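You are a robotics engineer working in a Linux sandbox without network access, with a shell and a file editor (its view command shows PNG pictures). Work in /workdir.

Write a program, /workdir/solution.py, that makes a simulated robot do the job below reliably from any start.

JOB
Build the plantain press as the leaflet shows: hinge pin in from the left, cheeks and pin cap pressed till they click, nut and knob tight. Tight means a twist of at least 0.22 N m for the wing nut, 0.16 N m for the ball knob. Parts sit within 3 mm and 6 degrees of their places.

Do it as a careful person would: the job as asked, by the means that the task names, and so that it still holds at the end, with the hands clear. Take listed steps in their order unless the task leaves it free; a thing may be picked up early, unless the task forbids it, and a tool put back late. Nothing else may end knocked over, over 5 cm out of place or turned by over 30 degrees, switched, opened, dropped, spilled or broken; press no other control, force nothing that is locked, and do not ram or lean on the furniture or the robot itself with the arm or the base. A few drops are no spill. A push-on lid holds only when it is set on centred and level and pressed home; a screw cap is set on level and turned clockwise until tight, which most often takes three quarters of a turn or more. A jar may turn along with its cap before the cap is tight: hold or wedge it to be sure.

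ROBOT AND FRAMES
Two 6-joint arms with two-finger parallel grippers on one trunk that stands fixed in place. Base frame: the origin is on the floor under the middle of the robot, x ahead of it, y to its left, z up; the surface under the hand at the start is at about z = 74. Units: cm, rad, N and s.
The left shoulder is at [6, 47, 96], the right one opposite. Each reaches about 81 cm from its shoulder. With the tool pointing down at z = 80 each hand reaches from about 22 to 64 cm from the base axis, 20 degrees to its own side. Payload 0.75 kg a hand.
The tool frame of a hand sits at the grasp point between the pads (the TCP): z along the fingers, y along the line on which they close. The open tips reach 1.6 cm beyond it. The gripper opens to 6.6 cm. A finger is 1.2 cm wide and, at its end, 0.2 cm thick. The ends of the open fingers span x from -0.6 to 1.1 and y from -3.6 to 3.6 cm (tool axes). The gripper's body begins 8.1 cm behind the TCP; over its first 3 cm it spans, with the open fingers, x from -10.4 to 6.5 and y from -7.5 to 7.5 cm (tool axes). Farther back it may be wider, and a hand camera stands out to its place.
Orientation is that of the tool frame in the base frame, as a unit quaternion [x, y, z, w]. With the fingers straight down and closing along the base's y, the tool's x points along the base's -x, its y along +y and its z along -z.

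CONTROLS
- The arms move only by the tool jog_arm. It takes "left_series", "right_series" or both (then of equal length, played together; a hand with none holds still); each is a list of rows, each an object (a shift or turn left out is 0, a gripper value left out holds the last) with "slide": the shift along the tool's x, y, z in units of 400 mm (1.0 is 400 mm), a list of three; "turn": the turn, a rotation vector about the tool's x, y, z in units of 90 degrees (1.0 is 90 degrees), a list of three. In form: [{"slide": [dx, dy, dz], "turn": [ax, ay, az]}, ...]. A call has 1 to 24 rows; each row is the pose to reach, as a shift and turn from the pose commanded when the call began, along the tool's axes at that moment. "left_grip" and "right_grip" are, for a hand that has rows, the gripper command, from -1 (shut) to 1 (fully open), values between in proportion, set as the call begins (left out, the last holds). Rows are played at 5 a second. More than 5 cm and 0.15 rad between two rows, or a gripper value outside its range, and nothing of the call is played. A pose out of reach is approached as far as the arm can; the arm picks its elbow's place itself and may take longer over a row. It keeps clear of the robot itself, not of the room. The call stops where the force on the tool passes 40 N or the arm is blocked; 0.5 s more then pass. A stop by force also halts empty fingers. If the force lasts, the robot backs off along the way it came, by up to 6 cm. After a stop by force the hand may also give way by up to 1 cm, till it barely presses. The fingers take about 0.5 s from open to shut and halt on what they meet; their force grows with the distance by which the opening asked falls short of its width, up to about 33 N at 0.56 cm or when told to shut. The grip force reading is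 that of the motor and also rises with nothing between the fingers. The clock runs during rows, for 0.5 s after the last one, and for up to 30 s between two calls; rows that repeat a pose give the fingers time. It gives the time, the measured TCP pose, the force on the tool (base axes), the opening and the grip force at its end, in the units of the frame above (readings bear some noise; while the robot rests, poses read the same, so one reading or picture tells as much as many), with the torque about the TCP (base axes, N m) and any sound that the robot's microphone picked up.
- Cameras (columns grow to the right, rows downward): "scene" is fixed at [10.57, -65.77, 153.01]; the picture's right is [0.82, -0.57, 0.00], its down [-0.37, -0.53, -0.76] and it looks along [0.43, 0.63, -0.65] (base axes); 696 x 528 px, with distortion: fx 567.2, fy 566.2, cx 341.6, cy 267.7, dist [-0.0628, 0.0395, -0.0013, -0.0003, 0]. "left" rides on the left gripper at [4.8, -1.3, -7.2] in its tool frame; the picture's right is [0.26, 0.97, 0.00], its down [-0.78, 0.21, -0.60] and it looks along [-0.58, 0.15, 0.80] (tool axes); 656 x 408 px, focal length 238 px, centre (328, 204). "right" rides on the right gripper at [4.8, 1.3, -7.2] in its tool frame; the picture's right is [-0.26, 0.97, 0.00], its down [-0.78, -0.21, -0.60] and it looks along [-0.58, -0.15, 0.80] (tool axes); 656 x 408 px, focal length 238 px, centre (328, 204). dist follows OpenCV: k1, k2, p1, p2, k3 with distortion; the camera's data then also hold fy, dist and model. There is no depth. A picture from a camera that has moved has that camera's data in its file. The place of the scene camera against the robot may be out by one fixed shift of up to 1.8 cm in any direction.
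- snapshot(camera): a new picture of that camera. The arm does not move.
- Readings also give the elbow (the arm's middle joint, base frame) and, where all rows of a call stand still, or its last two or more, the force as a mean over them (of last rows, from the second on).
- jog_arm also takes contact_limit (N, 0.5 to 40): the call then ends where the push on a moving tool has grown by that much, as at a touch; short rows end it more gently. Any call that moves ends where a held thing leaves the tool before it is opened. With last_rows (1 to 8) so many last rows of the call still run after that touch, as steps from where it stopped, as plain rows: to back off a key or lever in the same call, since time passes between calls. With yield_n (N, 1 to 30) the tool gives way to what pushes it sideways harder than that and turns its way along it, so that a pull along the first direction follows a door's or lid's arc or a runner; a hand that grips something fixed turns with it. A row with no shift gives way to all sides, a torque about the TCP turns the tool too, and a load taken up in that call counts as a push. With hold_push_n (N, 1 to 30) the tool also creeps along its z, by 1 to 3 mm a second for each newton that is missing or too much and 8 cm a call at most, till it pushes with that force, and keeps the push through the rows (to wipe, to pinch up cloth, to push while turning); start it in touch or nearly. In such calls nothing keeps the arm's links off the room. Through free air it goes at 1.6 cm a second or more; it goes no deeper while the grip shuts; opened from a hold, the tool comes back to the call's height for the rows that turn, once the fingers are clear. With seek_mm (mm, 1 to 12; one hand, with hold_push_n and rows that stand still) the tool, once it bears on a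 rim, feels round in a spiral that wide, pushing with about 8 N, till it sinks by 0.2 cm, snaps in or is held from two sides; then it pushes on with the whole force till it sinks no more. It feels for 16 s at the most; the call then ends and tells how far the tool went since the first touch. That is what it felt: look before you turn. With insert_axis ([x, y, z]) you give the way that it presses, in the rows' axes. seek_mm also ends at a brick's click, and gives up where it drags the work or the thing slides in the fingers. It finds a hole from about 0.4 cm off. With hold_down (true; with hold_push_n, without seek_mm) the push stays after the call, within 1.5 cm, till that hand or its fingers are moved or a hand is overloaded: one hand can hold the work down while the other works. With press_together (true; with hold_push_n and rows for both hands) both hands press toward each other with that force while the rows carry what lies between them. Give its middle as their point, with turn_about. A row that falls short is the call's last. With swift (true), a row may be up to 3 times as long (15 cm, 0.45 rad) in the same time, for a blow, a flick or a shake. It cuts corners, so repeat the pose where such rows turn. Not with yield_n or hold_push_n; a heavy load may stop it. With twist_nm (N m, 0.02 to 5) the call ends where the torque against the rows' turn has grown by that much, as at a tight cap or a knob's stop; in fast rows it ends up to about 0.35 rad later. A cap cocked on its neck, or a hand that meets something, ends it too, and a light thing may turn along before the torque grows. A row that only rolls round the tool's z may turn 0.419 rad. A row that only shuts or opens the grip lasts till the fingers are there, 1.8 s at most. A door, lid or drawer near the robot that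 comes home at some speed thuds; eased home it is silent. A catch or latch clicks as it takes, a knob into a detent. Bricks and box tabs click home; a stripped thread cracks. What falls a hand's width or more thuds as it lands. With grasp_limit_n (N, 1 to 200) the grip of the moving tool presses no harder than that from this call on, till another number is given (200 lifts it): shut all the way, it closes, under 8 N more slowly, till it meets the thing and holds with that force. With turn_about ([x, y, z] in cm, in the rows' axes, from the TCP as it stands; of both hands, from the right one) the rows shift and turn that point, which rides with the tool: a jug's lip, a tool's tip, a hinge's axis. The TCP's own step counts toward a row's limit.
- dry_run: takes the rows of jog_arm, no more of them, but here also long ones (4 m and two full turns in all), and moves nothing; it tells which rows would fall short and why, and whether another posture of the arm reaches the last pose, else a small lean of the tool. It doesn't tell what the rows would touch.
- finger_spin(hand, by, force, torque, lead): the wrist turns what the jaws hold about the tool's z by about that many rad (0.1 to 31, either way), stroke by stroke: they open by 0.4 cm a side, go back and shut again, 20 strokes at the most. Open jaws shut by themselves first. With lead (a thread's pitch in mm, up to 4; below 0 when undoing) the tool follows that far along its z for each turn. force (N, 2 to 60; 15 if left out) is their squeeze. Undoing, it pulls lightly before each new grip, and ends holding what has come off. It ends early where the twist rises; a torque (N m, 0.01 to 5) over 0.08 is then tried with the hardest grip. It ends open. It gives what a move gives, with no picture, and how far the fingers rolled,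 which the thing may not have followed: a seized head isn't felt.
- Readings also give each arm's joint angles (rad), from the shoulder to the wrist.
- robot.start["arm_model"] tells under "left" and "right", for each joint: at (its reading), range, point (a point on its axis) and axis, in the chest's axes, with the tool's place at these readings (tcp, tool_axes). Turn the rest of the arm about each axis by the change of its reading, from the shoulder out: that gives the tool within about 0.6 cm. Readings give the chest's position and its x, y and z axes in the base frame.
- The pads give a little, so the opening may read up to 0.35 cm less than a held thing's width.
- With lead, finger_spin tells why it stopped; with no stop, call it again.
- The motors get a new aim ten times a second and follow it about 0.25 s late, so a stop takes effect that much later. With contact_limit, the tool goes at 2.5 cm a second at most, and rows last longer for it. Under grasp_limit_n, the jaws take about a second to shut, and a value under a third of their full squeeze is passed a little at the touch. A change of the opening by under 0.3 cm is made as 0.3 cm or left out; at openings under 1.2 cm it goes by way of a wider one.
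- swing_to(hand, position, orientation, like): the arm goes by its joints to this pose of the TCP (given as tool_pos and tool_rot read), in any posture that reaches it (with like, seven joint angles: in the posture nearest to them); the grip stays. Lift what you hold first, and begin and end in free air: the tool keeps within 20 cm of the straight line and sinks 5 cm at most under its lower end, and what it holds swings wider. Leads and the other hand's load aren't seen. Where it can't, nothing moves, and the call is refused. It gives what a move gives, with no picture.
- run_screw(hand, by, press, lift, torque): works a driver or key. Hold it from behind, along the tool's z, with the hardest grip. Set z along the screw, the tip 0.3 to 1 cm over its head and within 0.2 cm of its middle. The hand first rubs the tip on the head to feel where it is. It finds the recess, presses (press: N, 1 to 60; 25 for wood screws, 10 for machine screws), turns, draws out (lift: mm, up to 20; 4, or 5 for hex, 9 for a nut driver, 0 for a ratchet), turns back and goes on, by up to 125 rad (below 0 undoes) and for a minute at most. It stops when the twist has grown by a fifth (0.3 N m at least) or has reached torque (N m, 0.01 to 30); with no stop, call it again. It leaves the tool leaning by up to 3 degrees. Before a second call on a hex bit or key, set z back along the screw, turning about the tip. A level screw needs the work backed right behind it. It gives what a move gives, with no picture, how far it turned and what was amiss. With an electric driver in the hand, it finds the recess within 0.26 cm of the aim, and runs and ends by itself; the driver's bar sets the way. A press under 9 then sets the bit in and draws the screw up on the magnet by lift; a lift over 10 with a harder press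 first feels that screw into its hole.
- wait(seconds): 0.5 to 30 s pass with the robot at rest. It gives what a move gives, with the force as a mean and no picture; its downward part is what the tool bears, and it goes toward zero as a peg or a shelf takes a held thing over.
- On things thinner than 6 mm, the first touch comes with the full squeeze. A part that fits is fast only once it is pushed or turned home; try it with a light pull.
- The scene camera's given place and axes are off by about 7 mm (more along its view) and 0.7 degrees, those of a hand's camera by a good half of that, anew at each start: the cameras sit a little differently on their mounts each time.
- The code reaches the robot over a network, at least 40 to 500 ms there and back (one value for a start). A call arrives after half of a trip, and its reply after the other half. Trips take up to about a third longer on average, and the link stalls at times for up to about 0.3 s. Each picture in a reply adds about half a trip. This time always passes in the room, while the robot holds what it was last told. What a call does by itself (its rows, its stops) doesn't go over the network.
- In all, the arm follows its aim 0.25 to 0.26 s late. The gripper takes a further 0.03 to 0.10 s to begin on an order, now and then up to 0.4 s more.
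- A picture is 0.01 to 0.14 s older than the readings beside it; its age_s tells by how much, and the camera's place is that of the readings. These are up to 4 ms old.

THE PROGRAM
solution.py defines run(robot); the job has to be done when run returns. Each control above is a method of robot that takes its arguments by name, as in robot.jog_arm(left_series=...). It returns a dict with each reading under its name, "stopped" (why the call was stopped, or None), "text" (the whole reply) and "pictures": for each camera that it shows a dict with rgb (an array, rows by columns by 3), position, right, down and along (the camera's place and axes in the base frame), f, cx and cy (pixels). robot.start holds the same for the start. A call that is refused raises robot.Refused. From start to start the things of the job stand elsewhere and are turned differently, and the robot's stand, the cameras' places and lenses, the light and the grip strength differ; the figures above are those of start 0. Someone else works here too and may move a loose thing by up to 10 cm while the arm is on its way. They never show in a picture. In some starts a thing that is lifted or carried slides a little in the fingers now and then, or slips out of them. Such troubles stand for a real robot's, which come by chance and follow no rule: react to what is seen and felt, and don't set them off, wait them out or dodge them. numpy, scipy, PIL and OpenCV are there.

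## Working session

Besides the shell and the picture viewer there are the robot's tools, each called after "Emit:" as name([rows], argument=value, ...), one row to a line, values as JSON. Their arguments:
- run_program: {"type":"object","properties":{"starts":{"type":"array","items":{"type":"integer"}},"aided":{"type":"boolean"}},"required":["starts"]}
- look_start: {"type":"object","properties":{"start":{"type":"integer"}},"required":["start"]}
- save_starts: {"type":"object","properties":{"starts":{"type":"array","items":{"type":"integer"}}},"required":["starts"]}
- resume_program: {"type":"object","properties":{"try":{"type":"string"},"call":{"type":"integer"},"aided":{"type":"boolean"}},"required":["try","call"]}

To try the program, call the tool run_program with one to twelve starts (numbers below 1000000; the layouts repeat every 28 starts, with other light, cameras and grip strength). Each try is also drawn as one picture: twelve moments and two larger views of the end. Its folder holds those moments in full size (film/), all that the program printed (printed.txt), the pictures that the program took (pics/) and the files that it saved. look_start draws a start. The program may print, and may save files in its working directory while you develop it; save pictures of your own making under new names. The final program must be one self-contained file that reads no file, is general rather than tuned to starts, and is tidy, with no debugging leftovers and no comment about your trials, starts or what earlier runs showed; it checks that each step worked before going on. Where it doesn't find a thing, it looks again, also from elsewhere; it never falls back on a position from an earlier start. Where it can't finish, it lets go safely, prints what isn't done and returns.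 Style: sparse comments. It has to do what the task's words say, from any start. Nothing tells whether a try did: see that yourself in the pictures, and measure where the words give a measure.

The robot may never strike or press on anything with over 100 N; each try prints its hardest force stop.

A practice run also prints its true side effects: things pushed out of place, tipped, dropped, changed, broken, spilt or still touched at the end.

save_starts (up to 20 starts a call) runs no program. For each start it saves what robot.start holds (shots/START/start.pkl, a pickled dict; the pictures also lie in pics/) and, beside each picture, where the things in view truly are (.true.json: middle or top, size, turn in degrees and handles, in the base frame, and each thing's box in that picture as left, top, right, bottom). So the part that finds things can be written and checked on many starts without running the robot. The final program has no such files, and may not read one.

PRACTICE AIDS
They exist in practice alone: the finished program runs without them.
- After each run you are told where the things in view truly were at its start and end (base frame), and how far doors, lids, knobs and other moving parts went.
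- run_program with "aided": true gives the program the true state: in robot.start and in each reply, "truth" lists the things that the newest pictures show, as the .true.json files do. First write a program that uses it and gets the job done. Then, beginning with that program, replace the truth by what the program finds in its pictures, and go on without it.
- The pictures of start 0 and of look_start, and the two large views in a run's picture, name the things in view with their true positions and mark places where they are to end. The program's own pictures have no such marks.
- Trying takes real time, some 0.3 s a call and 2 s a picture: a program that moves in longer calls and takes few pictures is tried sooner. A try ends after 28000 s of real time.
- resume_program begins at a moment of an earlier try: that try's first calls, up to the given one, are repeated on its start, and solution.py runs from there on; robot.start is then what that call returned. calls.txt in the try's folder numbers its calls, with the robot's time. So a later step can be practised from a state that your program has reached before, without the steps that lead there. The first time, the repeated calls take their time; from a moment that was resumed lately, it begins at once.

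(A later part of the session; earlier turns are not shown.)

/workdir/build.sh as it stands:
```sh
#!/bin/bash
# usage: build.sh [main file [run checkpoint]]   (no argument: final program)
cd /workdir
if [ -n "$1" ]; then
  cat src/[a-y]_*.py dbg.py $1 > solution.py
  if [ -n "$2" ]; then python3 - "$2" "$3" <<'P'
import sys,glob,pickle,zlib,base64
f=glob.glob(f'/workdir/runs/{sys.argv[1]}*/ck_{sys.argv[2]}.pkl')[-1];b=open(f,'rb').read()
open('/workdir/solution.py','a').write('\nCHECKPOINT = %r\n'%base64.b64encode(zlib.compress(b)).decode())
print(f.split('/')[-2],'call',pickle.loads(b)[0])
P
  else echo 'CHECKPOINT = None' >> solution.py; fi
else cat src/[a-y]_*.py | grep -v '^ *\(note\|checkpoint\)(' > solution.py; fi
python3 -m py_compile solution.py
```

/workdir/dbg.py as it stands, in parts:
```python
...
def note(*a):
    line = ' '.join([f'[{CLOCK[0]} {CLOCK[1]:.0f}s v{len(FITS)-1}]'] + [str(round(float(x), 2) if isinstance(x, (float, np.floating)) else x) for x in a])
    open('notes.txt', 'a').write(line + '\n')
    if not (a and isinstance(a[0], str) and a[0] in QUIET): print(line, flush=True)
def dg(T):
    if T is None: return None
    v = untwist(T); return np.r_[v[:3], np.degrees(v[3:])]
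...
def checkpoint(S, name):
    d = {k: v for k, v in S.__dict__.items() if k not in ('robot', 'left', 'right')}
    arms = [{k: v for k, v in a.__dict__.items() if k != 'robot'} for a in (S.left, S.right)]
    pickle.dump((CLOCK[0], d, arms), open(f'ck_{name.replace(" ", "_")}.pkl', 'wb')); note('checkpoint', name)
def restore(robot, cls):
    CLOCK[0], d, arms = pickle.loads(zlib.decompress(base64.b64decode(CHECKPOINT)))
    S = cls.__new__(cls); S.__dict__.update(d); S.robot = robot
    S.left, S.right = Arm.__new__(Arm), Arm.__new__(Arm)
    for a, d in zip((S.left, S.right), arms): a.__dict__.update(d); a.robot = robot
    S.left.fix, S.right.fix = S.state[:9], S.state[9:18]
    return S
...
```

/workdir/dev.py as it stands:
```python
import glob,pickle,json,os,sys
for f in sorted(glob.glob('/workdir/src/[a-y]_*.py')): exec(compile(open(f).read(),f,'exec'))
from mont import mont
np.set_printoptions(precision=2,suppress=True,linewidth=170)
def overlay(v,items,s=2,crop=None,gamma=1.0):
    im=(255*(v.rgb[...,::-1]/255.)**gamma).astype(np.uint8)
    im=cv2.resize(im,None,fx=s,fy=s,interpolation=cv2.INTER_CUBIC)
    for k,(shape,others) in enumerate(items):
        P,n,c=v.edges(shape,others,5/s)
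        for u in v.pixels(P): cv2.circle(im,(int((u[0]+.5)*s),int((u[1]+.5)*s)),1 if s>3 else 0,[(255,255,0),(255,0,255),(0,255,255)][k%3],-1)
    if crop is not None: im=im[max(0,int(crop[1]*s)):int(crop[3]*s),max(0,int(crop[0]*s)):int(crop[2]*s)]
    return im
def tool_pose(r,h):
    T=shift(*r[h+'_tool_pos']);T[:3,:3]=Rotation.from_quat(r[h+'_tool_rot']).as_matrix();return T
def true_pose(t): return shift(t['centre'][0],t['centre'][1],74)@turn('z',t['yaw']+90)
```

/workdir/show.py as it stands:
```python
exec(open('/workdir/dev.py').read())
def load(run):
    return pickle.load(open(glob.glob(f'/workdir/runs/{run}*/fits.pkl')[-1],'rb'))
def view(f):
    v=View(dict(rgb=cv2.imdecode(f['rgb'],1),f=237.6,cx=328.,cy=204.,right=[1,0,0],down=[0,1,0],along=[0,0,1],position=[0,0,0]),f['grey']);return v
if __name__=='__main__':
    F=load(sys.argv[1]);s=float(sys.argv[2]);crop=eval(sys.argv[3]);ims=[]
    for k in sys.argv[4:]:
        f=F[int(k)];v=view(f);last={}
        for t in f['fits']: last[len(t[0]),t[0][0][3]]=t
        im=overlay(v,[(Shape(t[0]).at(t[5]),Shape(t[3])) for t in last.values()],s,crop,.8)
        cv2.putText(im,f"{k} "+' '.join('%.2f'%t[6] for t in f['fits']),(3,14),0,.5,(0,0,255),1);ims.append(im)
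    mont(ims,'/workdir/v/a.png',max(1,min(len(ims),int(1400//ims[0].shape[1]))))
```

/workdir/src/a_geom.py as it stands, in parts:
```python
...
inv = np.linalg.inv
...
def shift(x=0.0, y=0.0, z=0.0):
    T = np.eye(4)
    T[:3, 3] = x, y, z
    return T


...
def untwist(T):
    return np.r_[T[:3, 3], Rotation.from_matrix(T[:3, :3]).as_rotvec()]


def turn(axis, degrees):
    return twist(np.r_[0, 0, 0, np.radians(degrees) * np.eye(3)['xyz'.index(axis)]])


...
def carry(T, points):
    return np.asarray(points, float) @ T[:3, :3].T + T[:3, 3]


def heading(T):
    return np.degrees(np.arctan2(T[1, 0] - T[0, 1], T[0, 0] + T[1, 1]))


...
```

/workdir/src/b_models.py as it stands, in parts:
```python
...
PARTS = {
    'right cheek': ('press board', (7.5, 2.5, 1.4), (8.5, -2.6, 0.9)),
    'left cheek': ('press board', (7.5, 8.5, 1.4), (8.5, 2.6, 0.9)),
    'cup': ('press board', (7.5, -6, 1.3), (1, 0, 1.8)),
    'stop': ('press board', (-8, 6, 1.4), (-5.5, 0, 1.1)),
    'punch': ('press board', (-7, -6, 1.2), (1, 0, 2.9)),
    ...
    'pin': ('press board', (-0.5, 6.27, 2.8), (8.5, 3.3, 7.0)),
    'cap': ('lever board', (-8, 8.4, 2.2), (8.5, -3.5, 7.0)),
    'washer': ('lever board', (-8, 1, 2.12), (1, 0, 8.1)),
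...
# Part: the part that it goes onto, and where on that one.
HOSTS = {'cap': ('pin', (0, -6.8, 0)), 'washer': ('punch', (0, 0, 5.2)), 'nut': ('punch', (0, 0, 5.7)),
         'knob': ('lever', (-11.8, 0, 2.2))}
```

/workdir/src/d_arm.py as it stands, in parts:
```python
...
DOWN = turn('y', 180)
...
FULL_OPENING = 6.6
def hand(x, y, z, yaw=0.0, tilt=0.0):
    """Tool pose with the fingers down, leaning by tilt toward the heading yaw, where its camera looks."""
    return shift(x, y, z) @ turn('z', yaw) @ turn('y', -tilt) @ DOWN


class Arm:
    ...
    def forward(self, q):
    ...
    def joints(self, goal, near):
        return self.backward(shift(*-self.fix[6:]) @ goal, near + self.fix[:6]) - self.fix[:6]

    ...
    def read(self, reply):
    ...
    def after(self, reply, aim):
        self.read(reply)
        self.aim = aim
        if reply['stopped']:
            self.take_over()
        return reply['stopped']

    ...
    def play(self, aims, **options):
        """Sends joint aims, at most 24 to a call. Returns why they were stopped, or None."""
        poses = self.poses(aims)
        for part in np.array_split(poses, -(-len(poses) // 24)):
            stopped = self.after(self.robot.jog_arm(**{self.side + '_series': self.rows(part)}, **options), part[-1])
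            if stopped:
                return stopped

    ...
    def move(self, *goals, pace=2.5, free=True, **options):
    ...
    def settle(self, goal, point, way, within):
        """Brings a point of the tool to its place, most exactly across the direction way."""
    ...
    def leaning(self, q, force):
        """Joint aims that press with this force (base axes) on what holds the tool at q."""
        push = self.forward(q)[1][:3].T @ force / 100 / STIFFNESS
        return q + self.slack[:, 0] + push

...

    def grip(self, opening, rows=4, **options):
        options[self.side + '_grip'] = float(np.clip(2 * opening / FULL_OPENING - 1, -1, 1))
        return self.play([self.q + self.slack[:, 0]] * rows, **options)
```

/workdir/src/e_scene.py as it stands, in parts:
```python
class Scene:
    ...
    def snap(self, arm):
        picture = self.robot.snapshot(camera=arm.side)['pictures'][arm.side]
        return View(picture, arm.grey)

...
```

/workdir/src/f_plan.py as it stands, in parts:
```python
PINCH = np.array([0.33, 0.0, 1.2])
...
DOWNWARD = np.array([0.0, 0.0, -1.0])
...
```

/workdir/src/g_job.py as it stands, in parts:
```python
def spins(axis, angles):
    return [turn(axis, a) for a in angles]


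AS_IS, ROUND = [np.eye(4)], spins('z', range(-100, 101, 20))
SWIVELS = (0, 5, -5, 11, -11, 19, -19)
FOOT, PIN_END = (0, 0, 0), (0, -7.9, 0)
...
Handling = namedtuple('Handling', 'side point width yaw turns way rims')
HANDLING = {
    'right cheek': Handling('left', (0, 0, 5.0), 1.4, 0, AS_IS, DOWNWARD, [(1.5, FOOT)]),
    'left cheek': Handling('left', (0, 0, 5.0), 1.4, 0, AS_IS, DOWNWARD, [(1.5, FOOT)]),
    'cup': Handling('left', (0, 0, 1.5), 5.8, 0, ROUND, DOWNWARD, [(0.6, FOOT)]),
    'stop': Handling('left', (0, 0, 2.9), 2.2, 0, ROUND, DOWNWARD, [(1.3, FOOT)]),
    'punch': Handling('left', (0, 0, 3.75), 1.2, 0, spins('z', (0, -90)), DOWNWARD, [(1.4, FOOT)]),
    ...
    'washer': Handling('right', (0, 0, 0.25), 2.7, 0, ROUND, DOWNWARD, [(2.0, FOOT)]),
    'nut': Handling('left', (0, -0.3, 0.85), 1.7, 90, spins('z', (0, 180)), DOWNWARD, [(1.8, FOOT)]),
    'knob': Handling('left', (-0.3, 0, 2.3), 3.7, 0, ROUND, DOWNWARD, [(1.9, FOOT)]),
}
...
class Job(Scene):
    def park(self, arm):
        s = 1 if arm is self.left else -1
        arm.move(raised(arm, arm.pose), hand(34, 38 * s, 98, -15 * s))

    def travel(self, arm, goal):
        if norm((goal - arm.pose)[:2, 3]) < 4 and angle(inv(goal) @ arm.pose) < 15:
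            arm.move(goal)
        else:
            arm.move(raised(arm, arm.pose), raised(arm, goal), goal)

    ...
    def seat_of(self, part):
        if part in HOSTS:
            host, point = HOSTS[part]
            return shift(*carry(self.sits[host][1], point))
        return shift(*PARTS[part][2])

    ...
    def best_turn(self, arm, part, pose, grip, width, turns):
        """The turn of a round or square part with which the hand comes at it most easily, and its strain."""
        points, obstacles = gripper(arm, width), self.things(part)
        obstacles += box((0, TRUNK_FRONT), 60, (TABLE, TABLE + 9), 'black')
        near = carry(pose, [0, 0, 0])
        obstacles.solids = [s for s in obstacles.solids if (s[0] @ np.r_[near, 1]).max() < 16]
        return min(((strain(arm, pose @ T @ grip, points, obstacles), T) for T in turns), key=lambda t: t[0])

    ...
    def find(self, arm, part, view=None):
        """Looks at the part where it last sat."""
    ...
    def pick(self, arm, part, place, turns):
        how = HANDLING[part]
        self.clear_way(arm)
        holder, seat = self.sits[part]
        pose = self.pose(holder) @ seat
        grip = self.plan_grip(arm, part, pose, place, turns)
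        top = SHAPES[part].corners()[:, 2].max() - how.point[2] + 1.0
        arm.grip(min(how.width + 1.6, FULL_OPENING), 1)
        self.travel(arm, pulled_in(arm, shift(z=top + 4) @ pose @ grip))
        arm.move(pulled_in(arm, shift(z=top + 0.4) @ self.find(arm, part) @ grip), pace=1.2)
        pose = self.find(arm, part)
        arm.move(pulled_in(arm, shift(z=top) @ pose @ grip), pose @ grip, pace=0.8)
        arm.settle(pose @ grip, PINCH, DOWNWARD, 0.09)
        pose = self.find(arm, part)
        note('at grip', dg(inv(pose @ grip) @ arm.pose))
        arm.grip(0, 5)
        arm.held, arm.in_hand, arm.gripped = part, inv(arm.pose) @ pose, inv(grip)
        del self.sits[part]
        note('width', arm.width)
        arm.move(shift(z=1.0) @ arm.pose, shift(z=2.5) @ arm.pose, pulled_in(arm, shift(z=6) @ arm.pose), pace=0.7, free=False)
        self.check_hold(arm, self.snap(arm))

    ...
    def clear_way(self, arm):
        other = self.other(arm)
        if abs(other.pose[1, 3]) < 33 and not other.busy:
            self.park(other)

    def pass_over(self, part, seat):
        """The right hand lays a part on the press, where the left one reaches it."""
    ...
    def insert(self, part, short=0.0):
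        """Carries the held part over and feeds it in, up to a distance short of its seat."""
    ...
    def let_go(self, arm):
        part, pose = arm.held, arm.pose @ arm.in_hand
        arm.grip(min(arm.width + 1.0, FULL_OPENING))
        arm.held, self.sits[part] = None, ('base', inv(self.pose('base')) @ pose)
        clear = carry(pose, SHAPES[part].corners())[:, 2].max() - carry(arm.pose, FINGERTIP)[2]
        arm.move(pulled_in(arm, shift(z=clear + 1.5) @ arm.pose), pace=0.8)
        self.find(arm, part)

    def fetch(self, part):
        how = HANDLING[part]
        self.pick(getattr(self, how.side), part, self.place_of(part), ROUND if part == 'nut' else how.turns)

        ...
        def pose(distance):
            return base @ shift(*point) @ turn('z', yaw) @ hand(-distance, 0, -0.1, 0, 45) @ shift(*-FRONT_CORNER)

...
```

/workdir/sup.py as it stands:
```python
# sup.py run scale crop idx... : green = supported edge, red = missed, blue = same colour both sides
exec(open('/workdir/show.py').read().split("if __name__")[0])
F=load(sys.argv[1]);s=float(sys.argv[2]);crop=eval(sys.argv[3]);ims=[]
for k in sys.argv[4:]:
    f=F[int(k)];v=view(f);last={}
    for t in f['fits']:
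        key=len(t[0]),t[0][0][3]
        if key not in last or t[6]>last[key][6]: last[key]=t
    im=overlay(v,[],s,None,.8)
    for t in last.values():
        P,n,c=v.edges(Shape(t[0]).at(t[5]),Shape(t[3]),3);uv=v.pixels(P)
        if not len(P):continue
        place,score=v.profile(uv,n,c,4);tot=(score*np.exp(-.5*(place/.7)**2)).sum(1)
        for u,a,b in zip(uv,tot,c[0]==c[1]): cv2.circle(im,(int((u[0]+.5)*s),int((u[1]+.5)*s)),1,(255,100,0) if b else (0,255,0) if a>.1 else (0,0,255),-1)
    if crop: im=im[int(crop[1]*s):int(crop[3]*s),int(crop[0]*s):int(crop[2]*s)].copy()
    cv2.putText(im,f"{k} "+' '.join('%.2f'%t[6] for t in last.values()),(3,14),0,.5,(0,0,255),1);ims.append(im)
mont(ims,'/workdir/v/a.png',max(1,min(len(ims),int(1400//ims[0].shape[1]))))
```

Emit:
resume_program(try="035_start0", call=365)

```text
start 0: the program ran to its end; ended at 711 s after 36 calls; force stops 0; side effects: none; picture: runs/038_start0/film.png
truly, at the start (base frame, cm): press base middle [58.1, 11.1, 75.2], turned -87.0 degrees; lever stop middle [44.3, 41.8, 77.7], turned -89.0 degrees; cup mould middle [60.1, 30.2, 76.6], turned -89.0 degrees; punch middle [45.6, 29.9, 78.8], turned -89.0 degrees; press lever middle [48.5, -17.2, 78.1], turned -92.0 degrees; hinge pin middle [51.8, 38.9, 76.8], turned 1.0 degrees; thick washer middle [41.1, -8.4, 76.3], turned -92.0 degrees; hinge cheek middle [59.8, 44.7, 79.4], turned -89.0 degrees; hinge cheek middle [59.9, 38.7, 79.4], turned -89.0 degrees; pin cap middle [41.3, -1.9, 76.2], turned -2.0 degrees; wing nut middle [49.3, -3.7, 76.3], turned -92.0 degrees; ball knob middle [56.7, -5.4, 77.7], turned -92.0 degrees; press board middle [52.5, 36.0, 75.4], turned -89.0 degrees; lever board middle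 [49.1, -9.7, 75.4], turned -92.0 degrees
truly, at the end (base frame, cm): press base middle [37.1, 10.7, 75.2], turned -89.0 degrees; lever stop middle [31.6, 10.6, 77.5], turned -149.0 degrees; cup mould middle [38.1, 10.6, 77.1], turned -109.0 degrees; punch middle [38.0, 10.7, 80.5], turned -179.0 degrees; press lever middle [35.9, 10.7, 81.8], turned -89.0 degrees; hinge pin middle [45.6, 10.8, 80.9], turned -180.0 degrees; thick washer middle [38.0, 10.7, 82.3], turned -89.0 degrees; hinge cheek middle [45.5, 13.4, 79.0], turned -90.0 degrees; hinge cheek middle [45.6, 8.2, 79.0], turned -89.0 degrees; pin cap middle [45.6, 6.4, 80.9], turned 0.0 degrees; wing nut middle [49.2, -3.6, 76.3], turned -92.0 degrees; ball knob middle [56.7, -5.4, 77.7], turned -92.0 degrees; lever board middle [49.0, -9.6, 75.4], turned -92.0 degrees; press board middle [52.2, 36.0, 75.4], turned -88.0 degrees; press leaflet middle [79.0, -27.6, 87.3], turned -87.0 degrees
[367 654s v-1] grip washer 28 0.97 27.08 [ -0.14  -0.24   1.46 -77.31 133.9   19.28]
[370 661s v0] find washer 0.97 [-0.   -0.01  0.01 -0.05  0.04  0.02]
[372 664s v1] find washer 0.96 [-0.   -0.01  0.01 -0.13  0.15  0.  ]
[376 670s v2] find washer 0.94 [ 0.   -0.01  0.01 -0.23  0.22  0.03]
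[376 670s v2] at grip [-0.13  0.03 -0.05 -0.03  0.01 -0.58]
[377 672s v2] width 2.62
[379 676s v3] checkpoint got washer
[381 681s v4] find punch 0.89 [ -0.01  -0.05   0.    -0.2   -0.31 -89.92]
[383 684s v5] find punch 0.89 [ -0.01  -0.03  -0.    -0.19  -0.18 -89.87]
[385 687s v6] over 2.0 [-0.02  0.01  2.2  -0.2   0.1   0.07] at rim [-0.04 -0.01  2.  ]
[387 689s v7] probe [-0.07 -0.02  1.63 -0.38  0.6   0.02] [-4.  -5.8 -0.6]
[389 692s v8] down [-0.04 -0.01  0.58 -0.14  0.16 -0.17] [ 0.  -0.2  0. ]
[392 696s v9] find washer 0.54 [-0.29 -0.31  0.53 -0.27  0.07 -0.18]
[393 696s v10] find washer 0.87 [-0.04  0.01  0.01 -0.13  0.08 -0.02]
[393 696s v10] checkpoint washer
[393 696s v10] grip nut 24 3.29 4.13 [  -0.     -0.49    2.08 -114.04  114.04   24.24]
[396 704s v11] find nut 0.82 [ 0.   -0.02 -0.    0.02 -0.04 -0.25]
[398 706s v12] find nut 0.72 [ 0.01 -0.05 -0.01  0.02 -0.01 -0.51]
Traceback (most recent call last):
  File "solution.py", line 1123, in run
    try: main(Spy(robot))
         ~~~~^^^^^^^^^^^^
  File "solution.py", line 1130, in main
    p='nut';S.pass_over(p,shift(-5,0,8.1));checkpoint(S,'relay nut')
            ~~~~~~~~~~~^^^^^^^^^^^^^^^^^^^
  File "solution.py", line 954, in pass_over
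    self.pick(arm, part, self.pose('base') @ seat, turns)
    ~~~~~~~~~^^^^^^^^^^^^^^^^^^^^^^^^^^^^^^^^^^^^^^^^^^^^
  File "solution.py", line 928, in pick
    pose = self.find(arm, part)
  File "solution.py", line 892, in find
    under = self.see(arm, holder, view)
  File "solution.py", line 798, in see
    raise Trouble(f'the {holder} is not to be seen')
<run_path>.Trouble: the lever board is not to be seen
```

```bash
cd /workdir && python3 show.py 038 1 None 2 6 9 12 13 >/dev/null; cp v/a.png v/a1.png; python3 sup.py 038 2 None 12
```

```text
(no output)
```

View /workdir/v/a1.png

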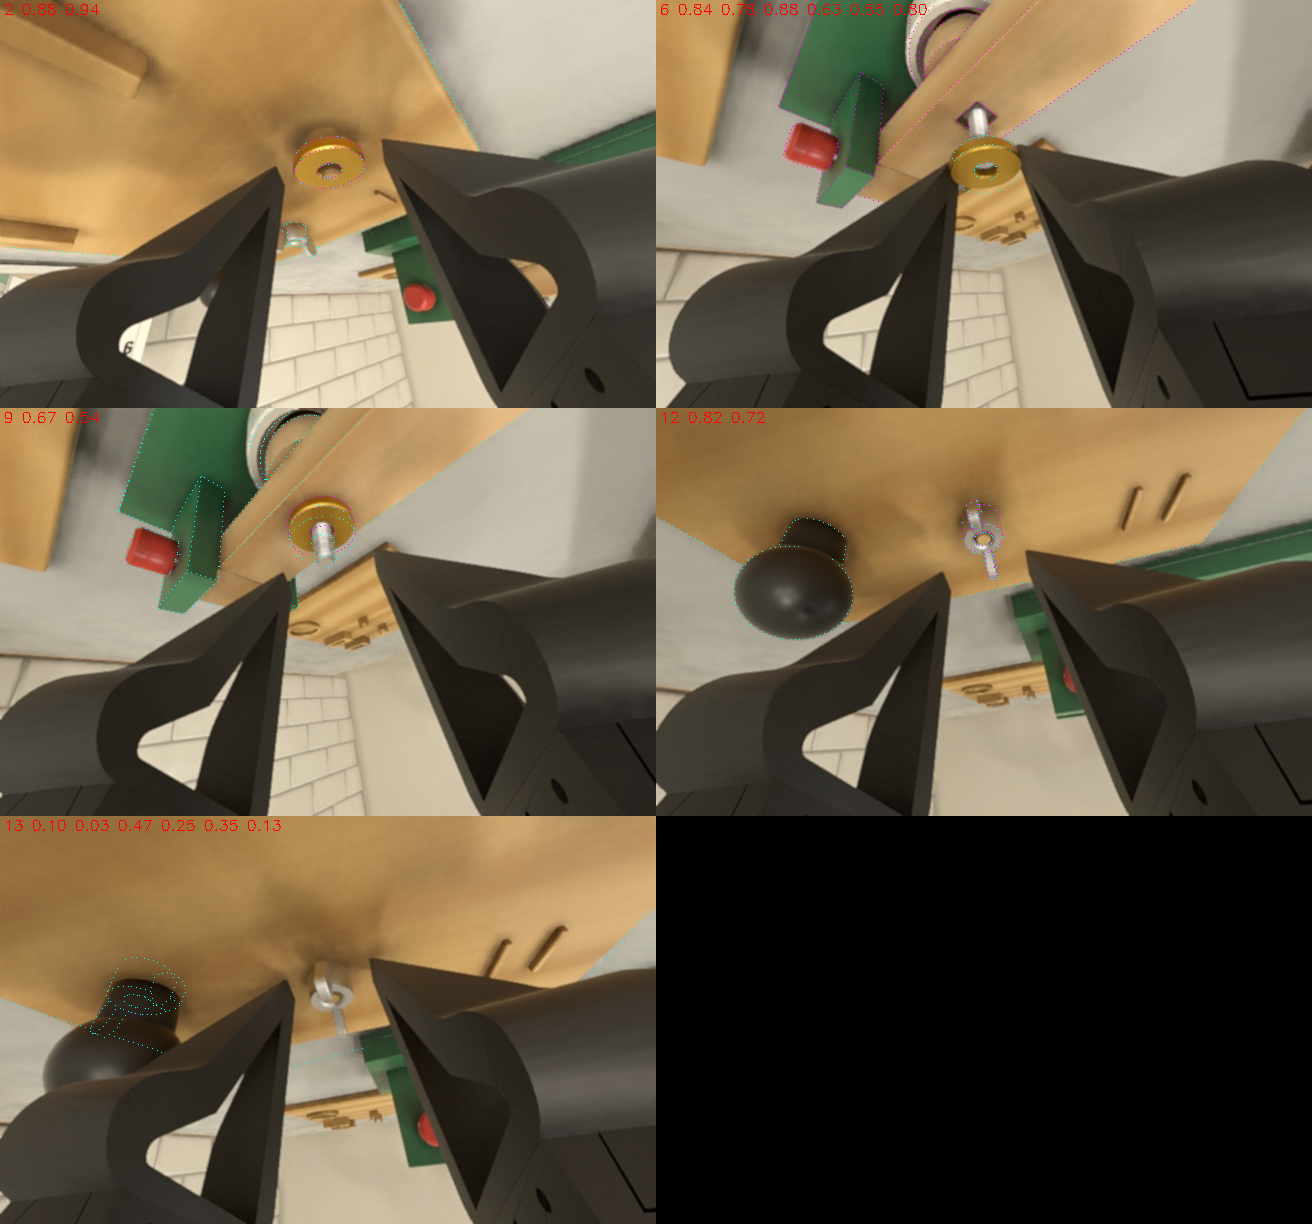

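```bash
cd /workdir && python3 - <<'E'
p='src/g_job.py';s=open(p).read()
s=s.replace("""        pose = self.find(arm, part)
        note('at grip'""","""        note('at grip'""")
s=s.replace("part, inv(arm.pose) @ pose, inv(grip)","part, inv(arm.pose) @ pose, inv(grip)")
open(p,'w').write(s)
p='src/b_models.py';s=open(p).read()
s=s.replace("(8.5, -3.5, 7.0)","(8.5, -3.6, 7.0)").replace("('pin', (0, -6.8, 0))","('pin', (0, -6.9, 0))")
open(p,'w').write(s)
E
cat > m4.py <<'E'
def main(robot):
    S=restore(robot,Job);S.sits['cap']='base',shift(*PARTS['cap'][2])
    p='nut';S.pass_over(p,shift(-5,0,8.1));checkpoint(S,'relay nut')
    S.fetch(p);checkpoint(S,'got '+p);arm=S.insert(p,1.8);checkpoint(S,'nut on')
E
./build.sh m4.py 038 washer
```

```text
038_start0 call 393
```

Emit:
resume_program(try="038_start0", call=393)

```text
start 0: the program ran to its end; ended at 789 s after 47 calls; force stops 0; side effects: press nut is still touched; picture: runs/039_start0/film.png
truly, at the start (base frame, cm): press base middle [58.1, 11.1, 75.2], turned -87.0 degrees; lever stop middle [44.3, 41.8, 77.7], turned -89.0 degrees; cup mould middle [60.1, 30.2, 76.6], turned -89.0 degrees; punch middle [45.6, 29.9, 78.8], turned -89.0 degrees; press lever middle [48.5, -17.2, 78.1], turned -92.0 degrees; hinge pin middle [51.8, 38.9, 76.8], turned 1.0 degrees; thick washer middle [41.1, -8.4, 76.3], turned -92.0 degrees; hinge cheek middle [59.8, 44.7, 79.4], turned -89.0 degrees; hinge cheek middle [59.9, 38.7, 79.4], turned -89.0 degrees; pin cap middle [41.3, -1.9, 76.2], turned -2.0 degrees; wing nut middle [49.3, -3.7, 76.3], turned -92.0 degrees; ball knob middle [56.7, -5.4, 77.7], turned -92.0 degrees; press board middle [52.5, 36.0, 75.4], turned -89.0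 degrees; lever board middle [49.1, -9.7, 75.4], turned -92.0 degrees
truly, at the end (base frame, cm): press base middle [37.1, 10.7, 75.2], turned -89.0 degrees; lever stop middle [31.6, 10.6, 77.5], turned -149.0 degrees; cup mould middle [38.1, 10.6, 77.1], turned -109.0 degrees; punch middle [38.0, 10.7, 80.5], turned -179.0 degrees; press lever middle [35.9, 10.6, 81.8], turned -89.0 degrees; hinge pin middle [45.6, 10.8, 80.9], turned -180.0 degrees; thick washer middle [38.0, 10.7, 82.3], turned -89.0 degrees; hinge cheek middle [45.5, 13.4, 79.0], turned -90.0 degrees; hinge cheek middle [45.6, 8.2, 79.0], turned -89.0 degrees; pin cap middle [45.6, 6.4, 80.9], turned 0.0 degrees; wing nut middle [38.1, 10.7, 84.9], turned -48.0 degrees; ball knob middle [56.7, -5.4, 77.7], turned -92.0 degrees; lever board middle [49.0, -9.6, 75.4], turned -92.0 degrees; press board middle [52.2, 36.0, 75.4], turned -88.0 degrees
[393 0s v-1] grip nut 24 3.29 4.13 [  -0.     -0.49    2.08 -114.04  114.04   24.24]
[396 704s v0] find nut 0.82 [-0.   -0.02 -0.    0.02 -0.05 -0.28]
[398 707s v1] find nut 0.67 [ 0.01 -0.04 -0.01  0.02 -0.02 -0.43]
[399 709s v1] at grip [-0.06 -0.06  0.01  0.13  0.26 -0.  ]
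[400 711s v1] width 1.67
[412 733s v6] find nut 0.74 [ -6.07   0.04  -0.57  -0.09   0.19 -20.15]
[412 733s v6] checkpoint relay nut
[414 741s v6] grip nut 0 3.89 3.17 [ -0.    -0.03   2.05 127.28 127.28  -0.  ]
[418 751s v7] find nut 0.8 [ -6.06   0.05  -0.57  -0.09   0.24 -19.94]
[420 753s v8] find nut 0.71 [ -6.06   0.07  -0.57  -0.07   0.32 -20.37]
[421 756s v8] at grip [-0.04 -0.01  0.   -0.04 -0.31  0.29]
[422 758s v8] width 1.67
[424 761s v9] checkpoint got nut
[426 768s v10] find punch 1.0 [ -0.06  -0.     0.    -0.05  -0.15 -89.87]
[428 771s v11] find punch 1.0 [ -0.06   0.02   0.01   0.08   0.   -89.83]
[436 784s v12] over 1.8 [-0.   -0.12  2.03 -0.09 -0.04 -0.07] at rim [-0.   -0.07  1.8 ]
[438 786s v13] probe [-0.02 -0.06  1.33  0.92  0.18 -0.03] [ 1.8 -1.3  0.1]
[440 789s v14] down [-0.02 -0.08  1.4   2.38  0.28  0.76] [ 5.  -5.6 -0.8]
[440 789s v14] checkpoint nut on
```

```bash
cd /workdir && cat > m4.py <<'E'
def main(robot):
    S=restore(robot,Job);arm=S.left;B=S.pose('base');e6=np.eye(6)[5]
    note(arm.q,arm.limits[5],arm.forward(arm.q)[1][:,5],arm.slack.T*1e3)
    def where(): return carry(inv(B)@arm.pose,(0,0,1.52))
    def roll(by,push,n=None,**o):
        n=n or int(abs(by)/.4)+1;q=arm.q
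        start=arm.leaning(q,push*DOWNWARD)+(push>0)*np.eye(6)[1]*arm.slack[1,1]
        rows=[arm.forward(start+e6*by*s/n)[0] for s in range(1,n+1)]
        arm.after(robot.jog_arm(left_series=arm.rows(rows),**o),rows[-1])
        note('roll',by,where(),arm.force,arm.moment,(arm.aim@inv(arm.forward(arm.q)[0]))[1,0]*1e3,arm.q[5])
    arm.play([arm.leaning(arm.q,2*DOWNWARD)]*2)
    for k in range(4): roll(.6,2,3)
    S.snap(arm)
    arm.grip(5.5);S.snap(arm)
    checkpoint(S,'started')
E
./build.sh m4.py 039 nut_on
```

```text
039_start0 call 440
```

Emit:
resume_program(try="039_start0", call=440)

```text
start 0: the program ran to its end; ended at 791 s after 2 calls; force stops 0; side effects: press nut is still touched; picture: runs/040_start0/film.png
truly, at the start (base frame, cm): press base middle [58.1, 11.1, 75.2], turned -87.0 degrees; lever stop middle [44.3, 41.8, 77.7], turned -89.0 degrees; cup mould middle [60.1, 30.2, 76.6], turned -89.0 degrees; punch middle [45.6, 29.9, 78.8], turned -89.0 degrees; press lever middle [48.5, -17.2, 78.1], turned -92.0 degrees; hinge pin middle [51.8, 38.9, 76.8], turned 1.0 degrees; thick washer middle [41.1, -8.4, 76.3], turned -92.0 degrees; hinge cheek middle [59.8, 44.7, 79.4], turned -89.0 degrees; hinge cheek middle [59.9, 38.7, 79.4], turned -89.0 degrees; pin cap middle [41.3, -1.9, 76.2], turned -2.0 degrees; wing nut middle [49.3, -3.7, 76.3], turned -92.0 degrees; ball knob middle [56.7, -5.4, 77.7], turned -92.0 degrees; press board middle [52.5, 36.0, 75.4], turned -89.0 degrees; lever board middle [49.1, -9.7, 75.4], turned -92.0 degrees
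truly, at the end (base frame, cm): press base middle [37.1, 10.7, 75.2], turned -89.0 degrees; lever stop middle [31.6, 10.6, 77.5], turned -149.0 degrees; cup mould middle [38.1, 10.6, 77.1], turned -109.0 degrees; punch middle [38.1, 10.7, 80.5], turned -179.0 degrees; press lever middle [36.0, 10.6, 81.8], turned -89.0 degrees; hinge pin middle [45.6, 10.8, 80.9], turned -180.0 degrees; thick washer middle [38.1, 10.7, 82.3], turned -89.0 degrees; hinge cheek middle [45.5, 13.4, 79.0], turned -90.0 degrees; hinge cheek middle [45.6, 8.2, 79.0], turned -89.0 degrees; pin cap middle [45.6, 6.4, 80.9], turned 0.0 degrees; wing nut middle [38.2, 10.6, 84.9], turned -48.0 degrees; ball knob middle [56.7, -5.4, 77.7], turned -92.0 degrees; lever board middle [49.0, -9.6, 75.4], turned -92.0 degrees; press board middle [52.2, 36.0, 75.4], turned -88.0 degrees
[440 0s v-1] [ 0.83  0.62  1.32 -0.    1.3   0.02] [-3.05  3.05] [ 0.01  0.01 -0.    0.07 -0.08  0.99] [[ -0.89 -18.58  -8.78   2.45  -2.22  -0.67]
 [  5.62  12.53   7.43   2.31   2.77   5.98]]
Traceback (most recent call last):
  File "solution.py", line 1122, in run
    try: main(Spy(robot))
         ~~~~^^^^^^^^^^^^
  File "solution.py", line 1136, in main
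    for k in range(4): roll(.6,2,3)
                       ~~~~^^^^^^^^
  File "solution.py", line 1133, in roll
    arm.after(robot.jog_arm(left_series=arm.rows(rows),**o),rows[-1])
              ~~~~~~~~~~~~~^^^^^^^^^^^^^^^^^^^^^^^^^^^^^^^^
  File "solution.py", line 1101, in f
    out = getattr(s.r, n)(**k); CLOCK[0] += 1; CLOCK[1] = out.get('clock', CLOCK[1])
Refused: row 1 steps farther than a row can; nothing moved
```

```bash
cd /workdir && cat > m4.py <<'E'
def main(robot):
    S=restore(robot,Job);arm=S.left;B=S.pose('base');e6=np.eye(6)[5]
    def where(): return carry(inv(B)@arm.pose,(0,0,1.52))
    def roll(by,n=None,**o):
        n=n or int(abs(by)/23)+1
        rows=[arm.aim@turn('z',by*s/n) for s in range(1,n+1)]
        arm.after(robot.jog_arm(left_series=arm.rows(rows),**o),rows[-1])
        note('roll',by,where(),arm.force,arm.moment,round(untwist(inv(arm.forward(arm.q)[0])@arm.aim)[5]*1e3),arm.q[5])
    note(where(),dg(inv(B)@arm.pose@DOWN))
    arm.play([arm.leaning(arm.q,2*DOWNWARD)+np.eye(6)[1]*arm.slack[1,1]]*2)
    for k in range(4): roll(42)
    S.snap(arm)
    arm.grip(5.5);S.snap(arm)
    checkpoint(S,'started')
E
./build.sh m4.py 039 nut_on
```

```text
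039_start0 call 440
```

Emit:
resume_program(try="039_start0", call=440)

```text
start 0: the program ran to its end; ended at 798 s after 8 calls; force stops 0; side effects: none; picture: runs/041_start0/film.png
truly, at the start (base frame, cm): press base middle [58.1, 11.1, 75.2], turned -87.0 degrees; lever stop middle [44.3, 41.8, 77.7], turned -89.0 degrees; cup mould middle [60.1, 30.2, 76.6], turned -89.0 degrees; punch middle [45.6, 29.9, 78.8], turned -89.0 degrees; press lever middle [48.5, -17.2, 78.1], turned -92.0 degrees; hinge pin middle [51.8, 38.9, 76.8], turned 1.0 degrees; thick washer middle [41.1, -8.4, 76.3], turned -92.0 degrees; hinge cheek middle [59.8, 44.7, 79.4], turned -89.0 degrees; hinge cheek middle [59.9, 38.7, 79.4], turned -89.0 degrees; pin cap middle [41.3, -1.9, 76.2], turned -2.0 degrees; wing nut middle [49.3, -3.7, 76.3], turned -92.0 degrees; ball knob middle [56.7, -5.4, 77.7], turned -92.0 degrees; press board middle [52.5, 36.0, 75.4], turned -89.0 degrees; lever board middle [49.1, -9.7, 75.4], turned -92.0 degrees
truly, at the end (base frame, cm): press base middle [37.1, 10.7, 75.2], turned -89.0 degrees; lever stop middle [31.6, 10.6, 77.5], turned -149.0 degrees; cup mould middle [38.1, 10.6, 77.1], turned -109.0 degrees; punch middle [38.0, 10.7, 80.5], turned -179.0 degrees; press lever middle [35.9, 10.6, 81.8], turned -89.0 degrees; hinge pin middle [45.6, 10.8, 80.9], turned -180.0 degrees; thick washer middle [38.0, 10.7, 82.3], turned -89.0 degrees; hinge cheek middle [45.5, 13.4, 79.0], turned -90.0 degrees; hinge cheek middle [45.6, 8.2, 79.0], turned -89.0 degrees; pin cap middle [45.6, 6.4, 80.9], turned 0.0 degrees; wing nut middle [38.0, 10.7, 84.4], turned 144.0 degrees; lever board middle [49.0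, -9.6, 75.4], turned -92.0 degrees; press board middle [52.2, 36.0, 75.4], turned -88.0 degrees
[440 0s v-1] [ 1.02 -0.09 10.44] [  1.06  -0.16  11.96   1.62   2.76 -49.5 ]
[442 791s v-1] roll 42 [ 0.96 -0.13 10.01] [-0.9  0.9  1. ] [-0.07 -0.02  0.06] 13 -0.7
[443 793s v-1] roll 42 [ 0.95 -0.12  9.99] [-0.4  1.4  0.2] [ 0.   -0.02  0.02] 11 -1.43
[444 794s v-1] roll 42 [ 0.94 -0.11  9.98] [-0.4 -0.1  0.8] [ 0.   -0.03  0.02] 12 -2.17
[445 795s v-1] roll 42 [ 0.93 -0.09  9.97] [-1.1  1.6 -0.3] [-0.03 -0.07  0.05] 11 -2.9
[448 797s v1] checkpoint started
```

```bash
cd /workdir && cat > m4.py <<'E'
def main(robot):
    S=restore(robot,Job);arm=S.left;B=S.pose('base');e6=np.eye(6)[5]
    def where(): return carry(inv(B)@arm.pose,(0,0,1.52))
    def roll(by,wait=0,n=None,dz=0,**o):
        n=n or int(abs(by)/23)+1
        aim=arm.aim@shift(z=dz)
        rows=[aim]*wait+[aim@turn('z',by*s/n) for s in range(1,n+1)];q=arm.q
        reply=robot.jog_arm(left_series=arm.rows(rows),**o);arm.read(reply)
        if by>0: note('roll',by,where(),arm.force,arm.moment[2],round(untwist(inv(arm.forward(arm.q)[0])@rows[-1])[5]*1e3),np.degrees(q[5]-arm.q[5]),arm.width)
        return arm.after(reply,rows[-1])
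    roll(-168,2,left_grip=.7)
    roll(-12,0)
    for k in range(16):
        st=roll(180,4,dz=.05,left_grip=-1,twist_nm=.12)
        if st: break
        roll(-180,2,left_grip=.7)
        if k%4==0: S.snap(arm)
    checkpoint(S,'spun')
    S.snap(arm)
E
./build.sh m4.py 041 started
```

```text
041_start0 call 448
```

Emit:
resume_program(try="041_start0", call=448)

```text
start 0: the program ran to its end; ended at 897 s after 32 calls; force stops 0; side effects: press nut is still touched; picture: runs/042_start0/film.png
truly, at the start (base frame, cm): press base middle [58.1, 11.1, 75.2], turned -87.0 degrees; lever stop middle [44.3, 41.8, 77.7], turned -89.0 degrees; cup mould middle [60.1, 30.2, 76.6], turned -89.0 degrees; punch middle [45.6, 29.9, 78.8], turned -89.0 degrees; press lever middle [48.5, -17.2, 78.1], turned -92.0 degrees; hinge pin middle [51.8, 38.9, 76.8], turned 1.0 degrees; thick washer middle [41.1, -8.4, 76.3], turned -92.0 degrees; hinge cheek middle [59.8, 44.7, 79.4], turned -89.0 degrees; hinge cheek middle [59.9, 38.7, 79.4], turned -89.0 degrees; pin cap middle [41.3, -1.9, 76.2], turned -2.0 degrees; wing nut middle [49.3, -3.7, 76.3], turned -92.0 degrees; ball knob middle [56.7, -5.4, 77.7], turned -92.0 degrees; press board middle [52.5, 36.0, 75.4], turned -89.0 degrees; lever board middle [49.1, -9.7, 75.4], turned -92.0 degrees
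truly, at the end (base frame, cm): press base middle [37.1, 10.7, 75.2], turned -89.0 degrees; lever stop middle [31.6, 10.6, 77.5], turned -149.0 degrees; cup mould middle [38.1, 10.6, 77.1], turned -109.0 degrees; punch middle [38.1, 10.7, 80.5], turned 175.0 degrees; press lever middle [36.0, 10.6, 81.8], turned -89.0 degrees; hinge pin middle [45.6, 10.8, 80.9], turned -179.0 degrees; thick washer middle [38.1, 10.6, 82.3], turned -87.0 degrees; hinge cheek middle [45.5, 13.4, 79.0], turned -90.0 degrees; hinge cheek middle [45.6, 8.2, 79.0], turned -89.0 degrees; pin cap middle [45.7, 6.4, 80.9], turned 1.0 degrees; wing nut middle [38.1, 10.7, 83.6], turned 131.0 degrees; lever board middle [49.0, -9.6, 75.4], turned -92.0 degrees; press board middle [52.2, 36.0, 75.4], turned -88.0 degrees
[451 806s v-1] roll 180 [ 1.02 -0.09  9.98] [ 0.5  0.7 -0.5] 0.08 18 178.49 1.67
[454 813s v0] roll 180 [ 1.04 -0.14  9.99] [ 1.1 -0.6  0.4] 0.06 12 178.63 1.67
[456 821s v0] roll 180 [ 1.17 -0.12  9.96] [ 1.3 -1.5 -0.6] 0.1 18 178.23 1.56
[458 828s v0] roll 180 [ 1.01 -0.12  9.94] [-0.6 -0.1 -0.3] 0.07 7 179.06 1.56
[460 836s v0] roll 180 [ 1.01 -0.08  9.88] [-1.3  2.4  0.2] 0.11 16 178.61 1.56
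[463 843s v1] roll 180 [ 1.04 -0.12  9.83] [ 0.6 -0.6  0.1] 0.06 14 178.47 1.56
[465 851s v1] roll 180 [ 1.1  -0.09  9.8 ] [-2.   2.  -0.6] 0.12 7 179.14 1.56
[467 858s v1] roll 180 [ 1.05 -0.07  9.78] [ 0.3  0.5 -0.5] 0.12 20 178.22 1.56
[469 866s v1] roll 180 [ 1.05 -0.1   9.73] [ 0.   1.1 -0.7] 0.13 16 178.48 1.56
[472 874s v2] roll 180 [ 1.04 -0.11  9.71] [-3.1  2.3  0.2] 0.12 18 178.53 1.56
[474 882s v2] roll 180 [ 1.02 -0.04  9.56] [ 1.7 -0.4  0.4] 0.12 18 178.35 1.56
[476 890s v2] roll 180 [ 1.01 -0.11  9.62] [ 0.  -1.1  0.7] 0.11 16 178.3 1.56
[478 895s v2] ROBOT jog_arm ['stopped in row 7 (left hand): the torque grew by the amount asked']
[478 895s v2] roll 180 [1.   0.07 9.59] [-1.5  1.1 -1.1] -0.19 2531 34.56 1.56
[479 896s v2] checkpoint spun
```

```bash
cd /workdir
cat > m4.py <<'E'
def main(robot):
    S=restore(robot,Job);arm=S.left;B=S.pose('base');e6=np.eye(6)[5]
    def where(): return carry(inv(B)@arm.pose,(0,0,1.52))
    arm.grip(3.0);S.snap(arm)
    arm.move(shift(z=-.5)@arm.pose,pace=.3,free=False);arm.grip(0);S.snap(arm)
    q0=arm.q[5];aim=arm.aim
    for a in list(np.arange(1,8,1.))+list(range(8,70,4)):
        T=aim@turn('z',a)
        reply=robot.jog_arm(left_series=arm.rows([T]*4));arm.read(reply)
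        note(a,np.degrees(q0-arm.q[5]),arm.moment[2],round(untwist(inv(arm.forward(arm.q)[0])@T)[5]*1e3),arm.width)
        if arm.after(reply,T) or 'crack' in arm.heard: break
        if a in (7,28): S.snap(arm)
    S.snap(arm)
E
./build.sh m4.py 042 spun
```

```text
042_start0 call 479
```

Emit:
resume_program(try="042_start0", call=479)

```text
start 0: the program ran to its end; ended at 940 s after 31 calls; force stops 0; side effects: press nut is still touched; picture: runs/043_start0/film.png
truly, at the start (base frame, cm): press base middle [58.1, 11.1, 75.2], turned -87.0 degrees; lever stop middle [44.3, 41.8, 77.7], turned -89.0 degrees; cup mould middle [60.1, 30.2, 76.6], turned -89.0 degrees; punch middle [45.6, 29.9, 78.8], turned -89.0 degrees; press lever middle [48.5, -17.2, 78.1], turned -92.0 degrees; hinge pin middle [51.8, 38.9, 76.8], turned 1.0 degrees; thick washer middle [41.1, -8.4, 76.3], turned -92.0 degrees; hinge cheek middle [59.8, 44.7, 79.4], turned -89.0 degrees; hinge cheek middle [59.9, 38.7, 79.4], turned -89.0 degrees; pin cap middle [41.3, -1.9, 76.2], turned -2.0 degrees; wing nut middle [49.3, -3.7, 76.3], turned -92.0 degrees; ball knob middle [56.7, -5.4, 77.7], turned -92.0 degrees; press board middle [52.5, 36.0, 75.4], turned -89.0 degrees; lever board middle [49.1, -9.7, 75.4], turned -92.0 degrees
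truly, at the end (base frame, cm): press base middle [37.1, 10.7, 75.2], turned -89.0 degrees; lever stop middle [31.6, 10.6, 77.5], turned -149.0 degrees; cup mould middle [38.1, 10.8, 77.2], turned -110.0 degrees; punch middle [38.1, 11.1, 80.7], turned 171.0 degrees; press lever middle [36.0, 11.2, 82.0], turned -92.0 degrees; thick washer middle [38.1, 11.0, 82.5], turned -91.0 degrees; hinge cheek middle [45.6, 13.4, 79.0], turned -90.0 degrees; hinge cheek middle [45.6, 8.2, 79.0], turned -89.0 degrees; pin cap middle [45.6, 6.4, 80.9], turned 1.0 degrees; wing nut middle [38.2, 11.1, 83.8], turned 85.0 degrees; ball knob middle [56.7, -5.4, 77.7], turned -92.0 degrees; lever board middle [49.0, -9.6, 75.4], turned -92.0 degrees; press board middle [52.2, 36.0, 75.4], turned -88.0 degrees
[485 904s v1] 1.0 0.72 0.09 5 1.56
[486 905s v1] 2.0 1.38 0.17 11 1.56
[487 907s v1] 3.0 2.59 0.18 7 1.56
[488 908s v1] 4.0 3.57 0.21 8 1.56
[489 910s v1] 5.0 4.34 0.22 12 1.56
[490 912s v1] 6.0 5.51 0.23 12 1.56
[491 913s v1] 7.0 6.18 0.24 18 1.56
[493 915s v2] 8 7.34 0.24 14 1.56
[494 917s v2] 12 11.08 0.29 18 1.6
[495 918s v2] 16 14.93 0.43 23 1.63
[496 920s v2] 20 18.78 0.49 24 1.63
[497 922s v2] 24 22.53 0.53 29 1.63
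[498 923s v2] 28 26.44 0.61 32 1.67
[500 925s v3] 32 30.58 0.67 30 1.67
[501 927s v3] 36 34.42 0.71 33 1.67
[502 928s v3] 40 38.22 0.77 37 1.67
[503 930s v3] 44 41.94 0.8 42 1.67
[504 932s v3] 48 46.01 0.91 41 1.67
[505 933s v3] 52 49.78 0.95 45 1.67
[506 935s v3] 56 53.61 0.99 49 1.67
[507 936s v3] 60 58.71 0.6 30 1.73
[508 938s v3] 64 62.71 0.66 30 1.73
[509 940s v3] 68 65.68 1.11 47 1.77
```

```bash
cd /workdir
python3 - <<'E'
p='src/d_arm.py';s=open(p).read()
s=s.replace('''    def grip(self, opening, rows=4, **options):
        options[self.side + '_grip'] = float(np.clip(2 * opening / FULL_OPENING - 1, -1, 1))
        return self.play([self.q + self.slack[:, 0]] * rows, **options)
''','''    def opening(self, width):
        return {self.side + '_grip': float(np.clip(2 * width / FULL_OPENING - 1, -1, 1))}

    def grip(self, width, rows=4):
        return self.play([self.q + self.slack[:, 0]] * rows, **self.opening(width))

    def roll(self, q, degrees, wait, **options):
        """Holds the joint aims q for some rows, then turns the hand clockwise."""
        start, count = self.forward(q)[0], int(abs(degrees) / 23) + 1
        poses = [start] * wait + [start @ turn('z', degrees * s / count) for s in range(1, count + 1)]
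        return self.after(self.robot.jog_arm(**{self.side + '_series': self.rows(poses)}, **options), poses[-1])
''')
open(p,'w').write(s)
p='src/g_job.py';s=open(p).read()
s=s.replace("""Handling('left', (0, -0.3, 0.85), 1.7, 90, spins('z', (0, 180)), DOWNWARD, [(1.8, FOOT)])""","""Handling('right', (0, 0, 0.85), 1.7, 90, spins('z', (0, 180)), DOWNWARD, [(1.5, FOOT)])""")
s=s.replace("""Handling('left', (-0.3, 0, 2.3), 3.7, 0, ROUND, DOWNWARD, [(1.9, FOOT)])""","""Handling('right', (0, 0, 2.75), 3.7, 0, ROUND, DOWNWARD, [(1.6, FOOT)])""")
s+='''
    def screw_down(self, part, torque):
        """Spins a part that sits on its stud, half a turn to each grip, and tightens it to this torque."""
        arm, how = self.left, HANDLING[part]
        self.clear_way(arm)
        wide = 5.4
        grip = shift(z=how.point[2] - 0.1) @ hand(0, 0, 0, how.yaw) @ shift(z=-PINCH[2])
        pose = self.pose('base') @ self.sits[part][1]
        grip = self.best_turn(arm, part, pose, grip, wide, how.turns)[1] @ grip
        arm.grip(wide, 1)
        self.travel(arm, shift(z=7) @ pose @ grip)
        for height in (3, 0):
            pose = self.find(arm, part)
            seat = self.pose('base') @ self.seat_of(part) @ turn('z', heading(self.sits[part][1]))
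            above = (pose - seat)[2, 3]
            arm.move(shift(z=above + height) @ seat @ grip, pace=0.8)
        arm.settle(shift(z=above) @ seat @ grip, (0, 0, PINCH[2]), DOWNWARD, 0.09)
        note('above', above, dg(inv(seat @ grip) @ arm.pose))
        arm.grip(0)
        lead = np.eye(6)[1] * arm.slack[1, 1]
        arm.roll(arm.leaning(arm.q, 3 * DOWNWARD) + lead, min(180, np.degrees(arm.q[5] - arm.limits[5, 0]) - 5), 3)
        above = (arm.pose - seat @ grip)[2, 3]
        note('above', above, arm.force, arm.moment, arm.width)
        top, down = arm.q, arm.joints(shift(z=-above) @ arm.pose, arm.q) - arm.q
        drags = []
        for stroke in range(1, 25):
            aim = top + arm.slack[:, 0] + np.clip(down / 3e-3, -1, 1) * arm.slack[:, 1] + down * min(stroke * PITCH / 2 / above, 1)
            arm.roll(aim, -180, 2, **arm.opening(wide))
            stopped = arm.roll(aim + np.pi * np.eye(6)[5], 180, 4, twist_nm=0.12, **arm.opening(0))
            note('stroke', (arm.pose - seat @ grip)[2, 3], carry(inv(seat) @ arm.pose, (0, 0, 1.2))[:2], arm.moment[2], arm.width)
            if stopped:
                break
            drags.append(arm.moment[2])
        checkpoint(self, 'spun ' + part)
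        for _ in range(12):
            missing = torque + np.median(drags) - arm.moment[2]
            note('tighten', missing, arm.moment[2], np.degrees(arm.q[5]))
            if missing < 0:
                break
            poses = [arm.aim @ turn('z', np.clip(50 * missing, 3, 8))] * 4
            arm.after(self.robot.jog_arm(left_series=arm.rows(poses)), poses[-1])
        arm.play([arm.q + arm.slack[:, 0]] * 2)
        arm.grip(wide)
        arm.move(shift(z=4) @ arm.pose, pace=1.2)
        self.sits[part] = 'base', inv(self.pose('base')) @ arm.pose @ shift(z=4) @ inv(grip)
        self.sits[part] = 'base', self.seat_of(part) @ turn('z', heading(self.sits[part][1]))
        self.find(arm, part)
'''
s=s.replace("SWIVELS = (","PITCH = 0.125\nSWIVELS = (")
s=s.replace("""        arm.held, self.sits[part] = None, ('base', inv(self.pose('base')) @ pose)
""","""        arm.held, self.sits[part] = None, ('base', inv(self.pose('base')) @ pose)
        note('let go', dg(self.sits[part][1]))
""")
open(p,'w').write(s)
E
cat > m4.py <<'E'
def main(robot):
    S=restore(robot,Job);S.sits['cap']='base',shift(*PARTS['cap'][2])
    for p,t in (('nut',.37),('knob',.28)):
        S.fetch(p);checkpoint(S,'got '+p);arm=S.insert(p,.9);S.let_go(arm);checkpoint(S,p+' on')
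        S.screw_down(p,t);checkpoint(S,p)
    S.park(S.left)
E
./build.sh m4.py 038 washer
```

```text
038_start0 call 393
```

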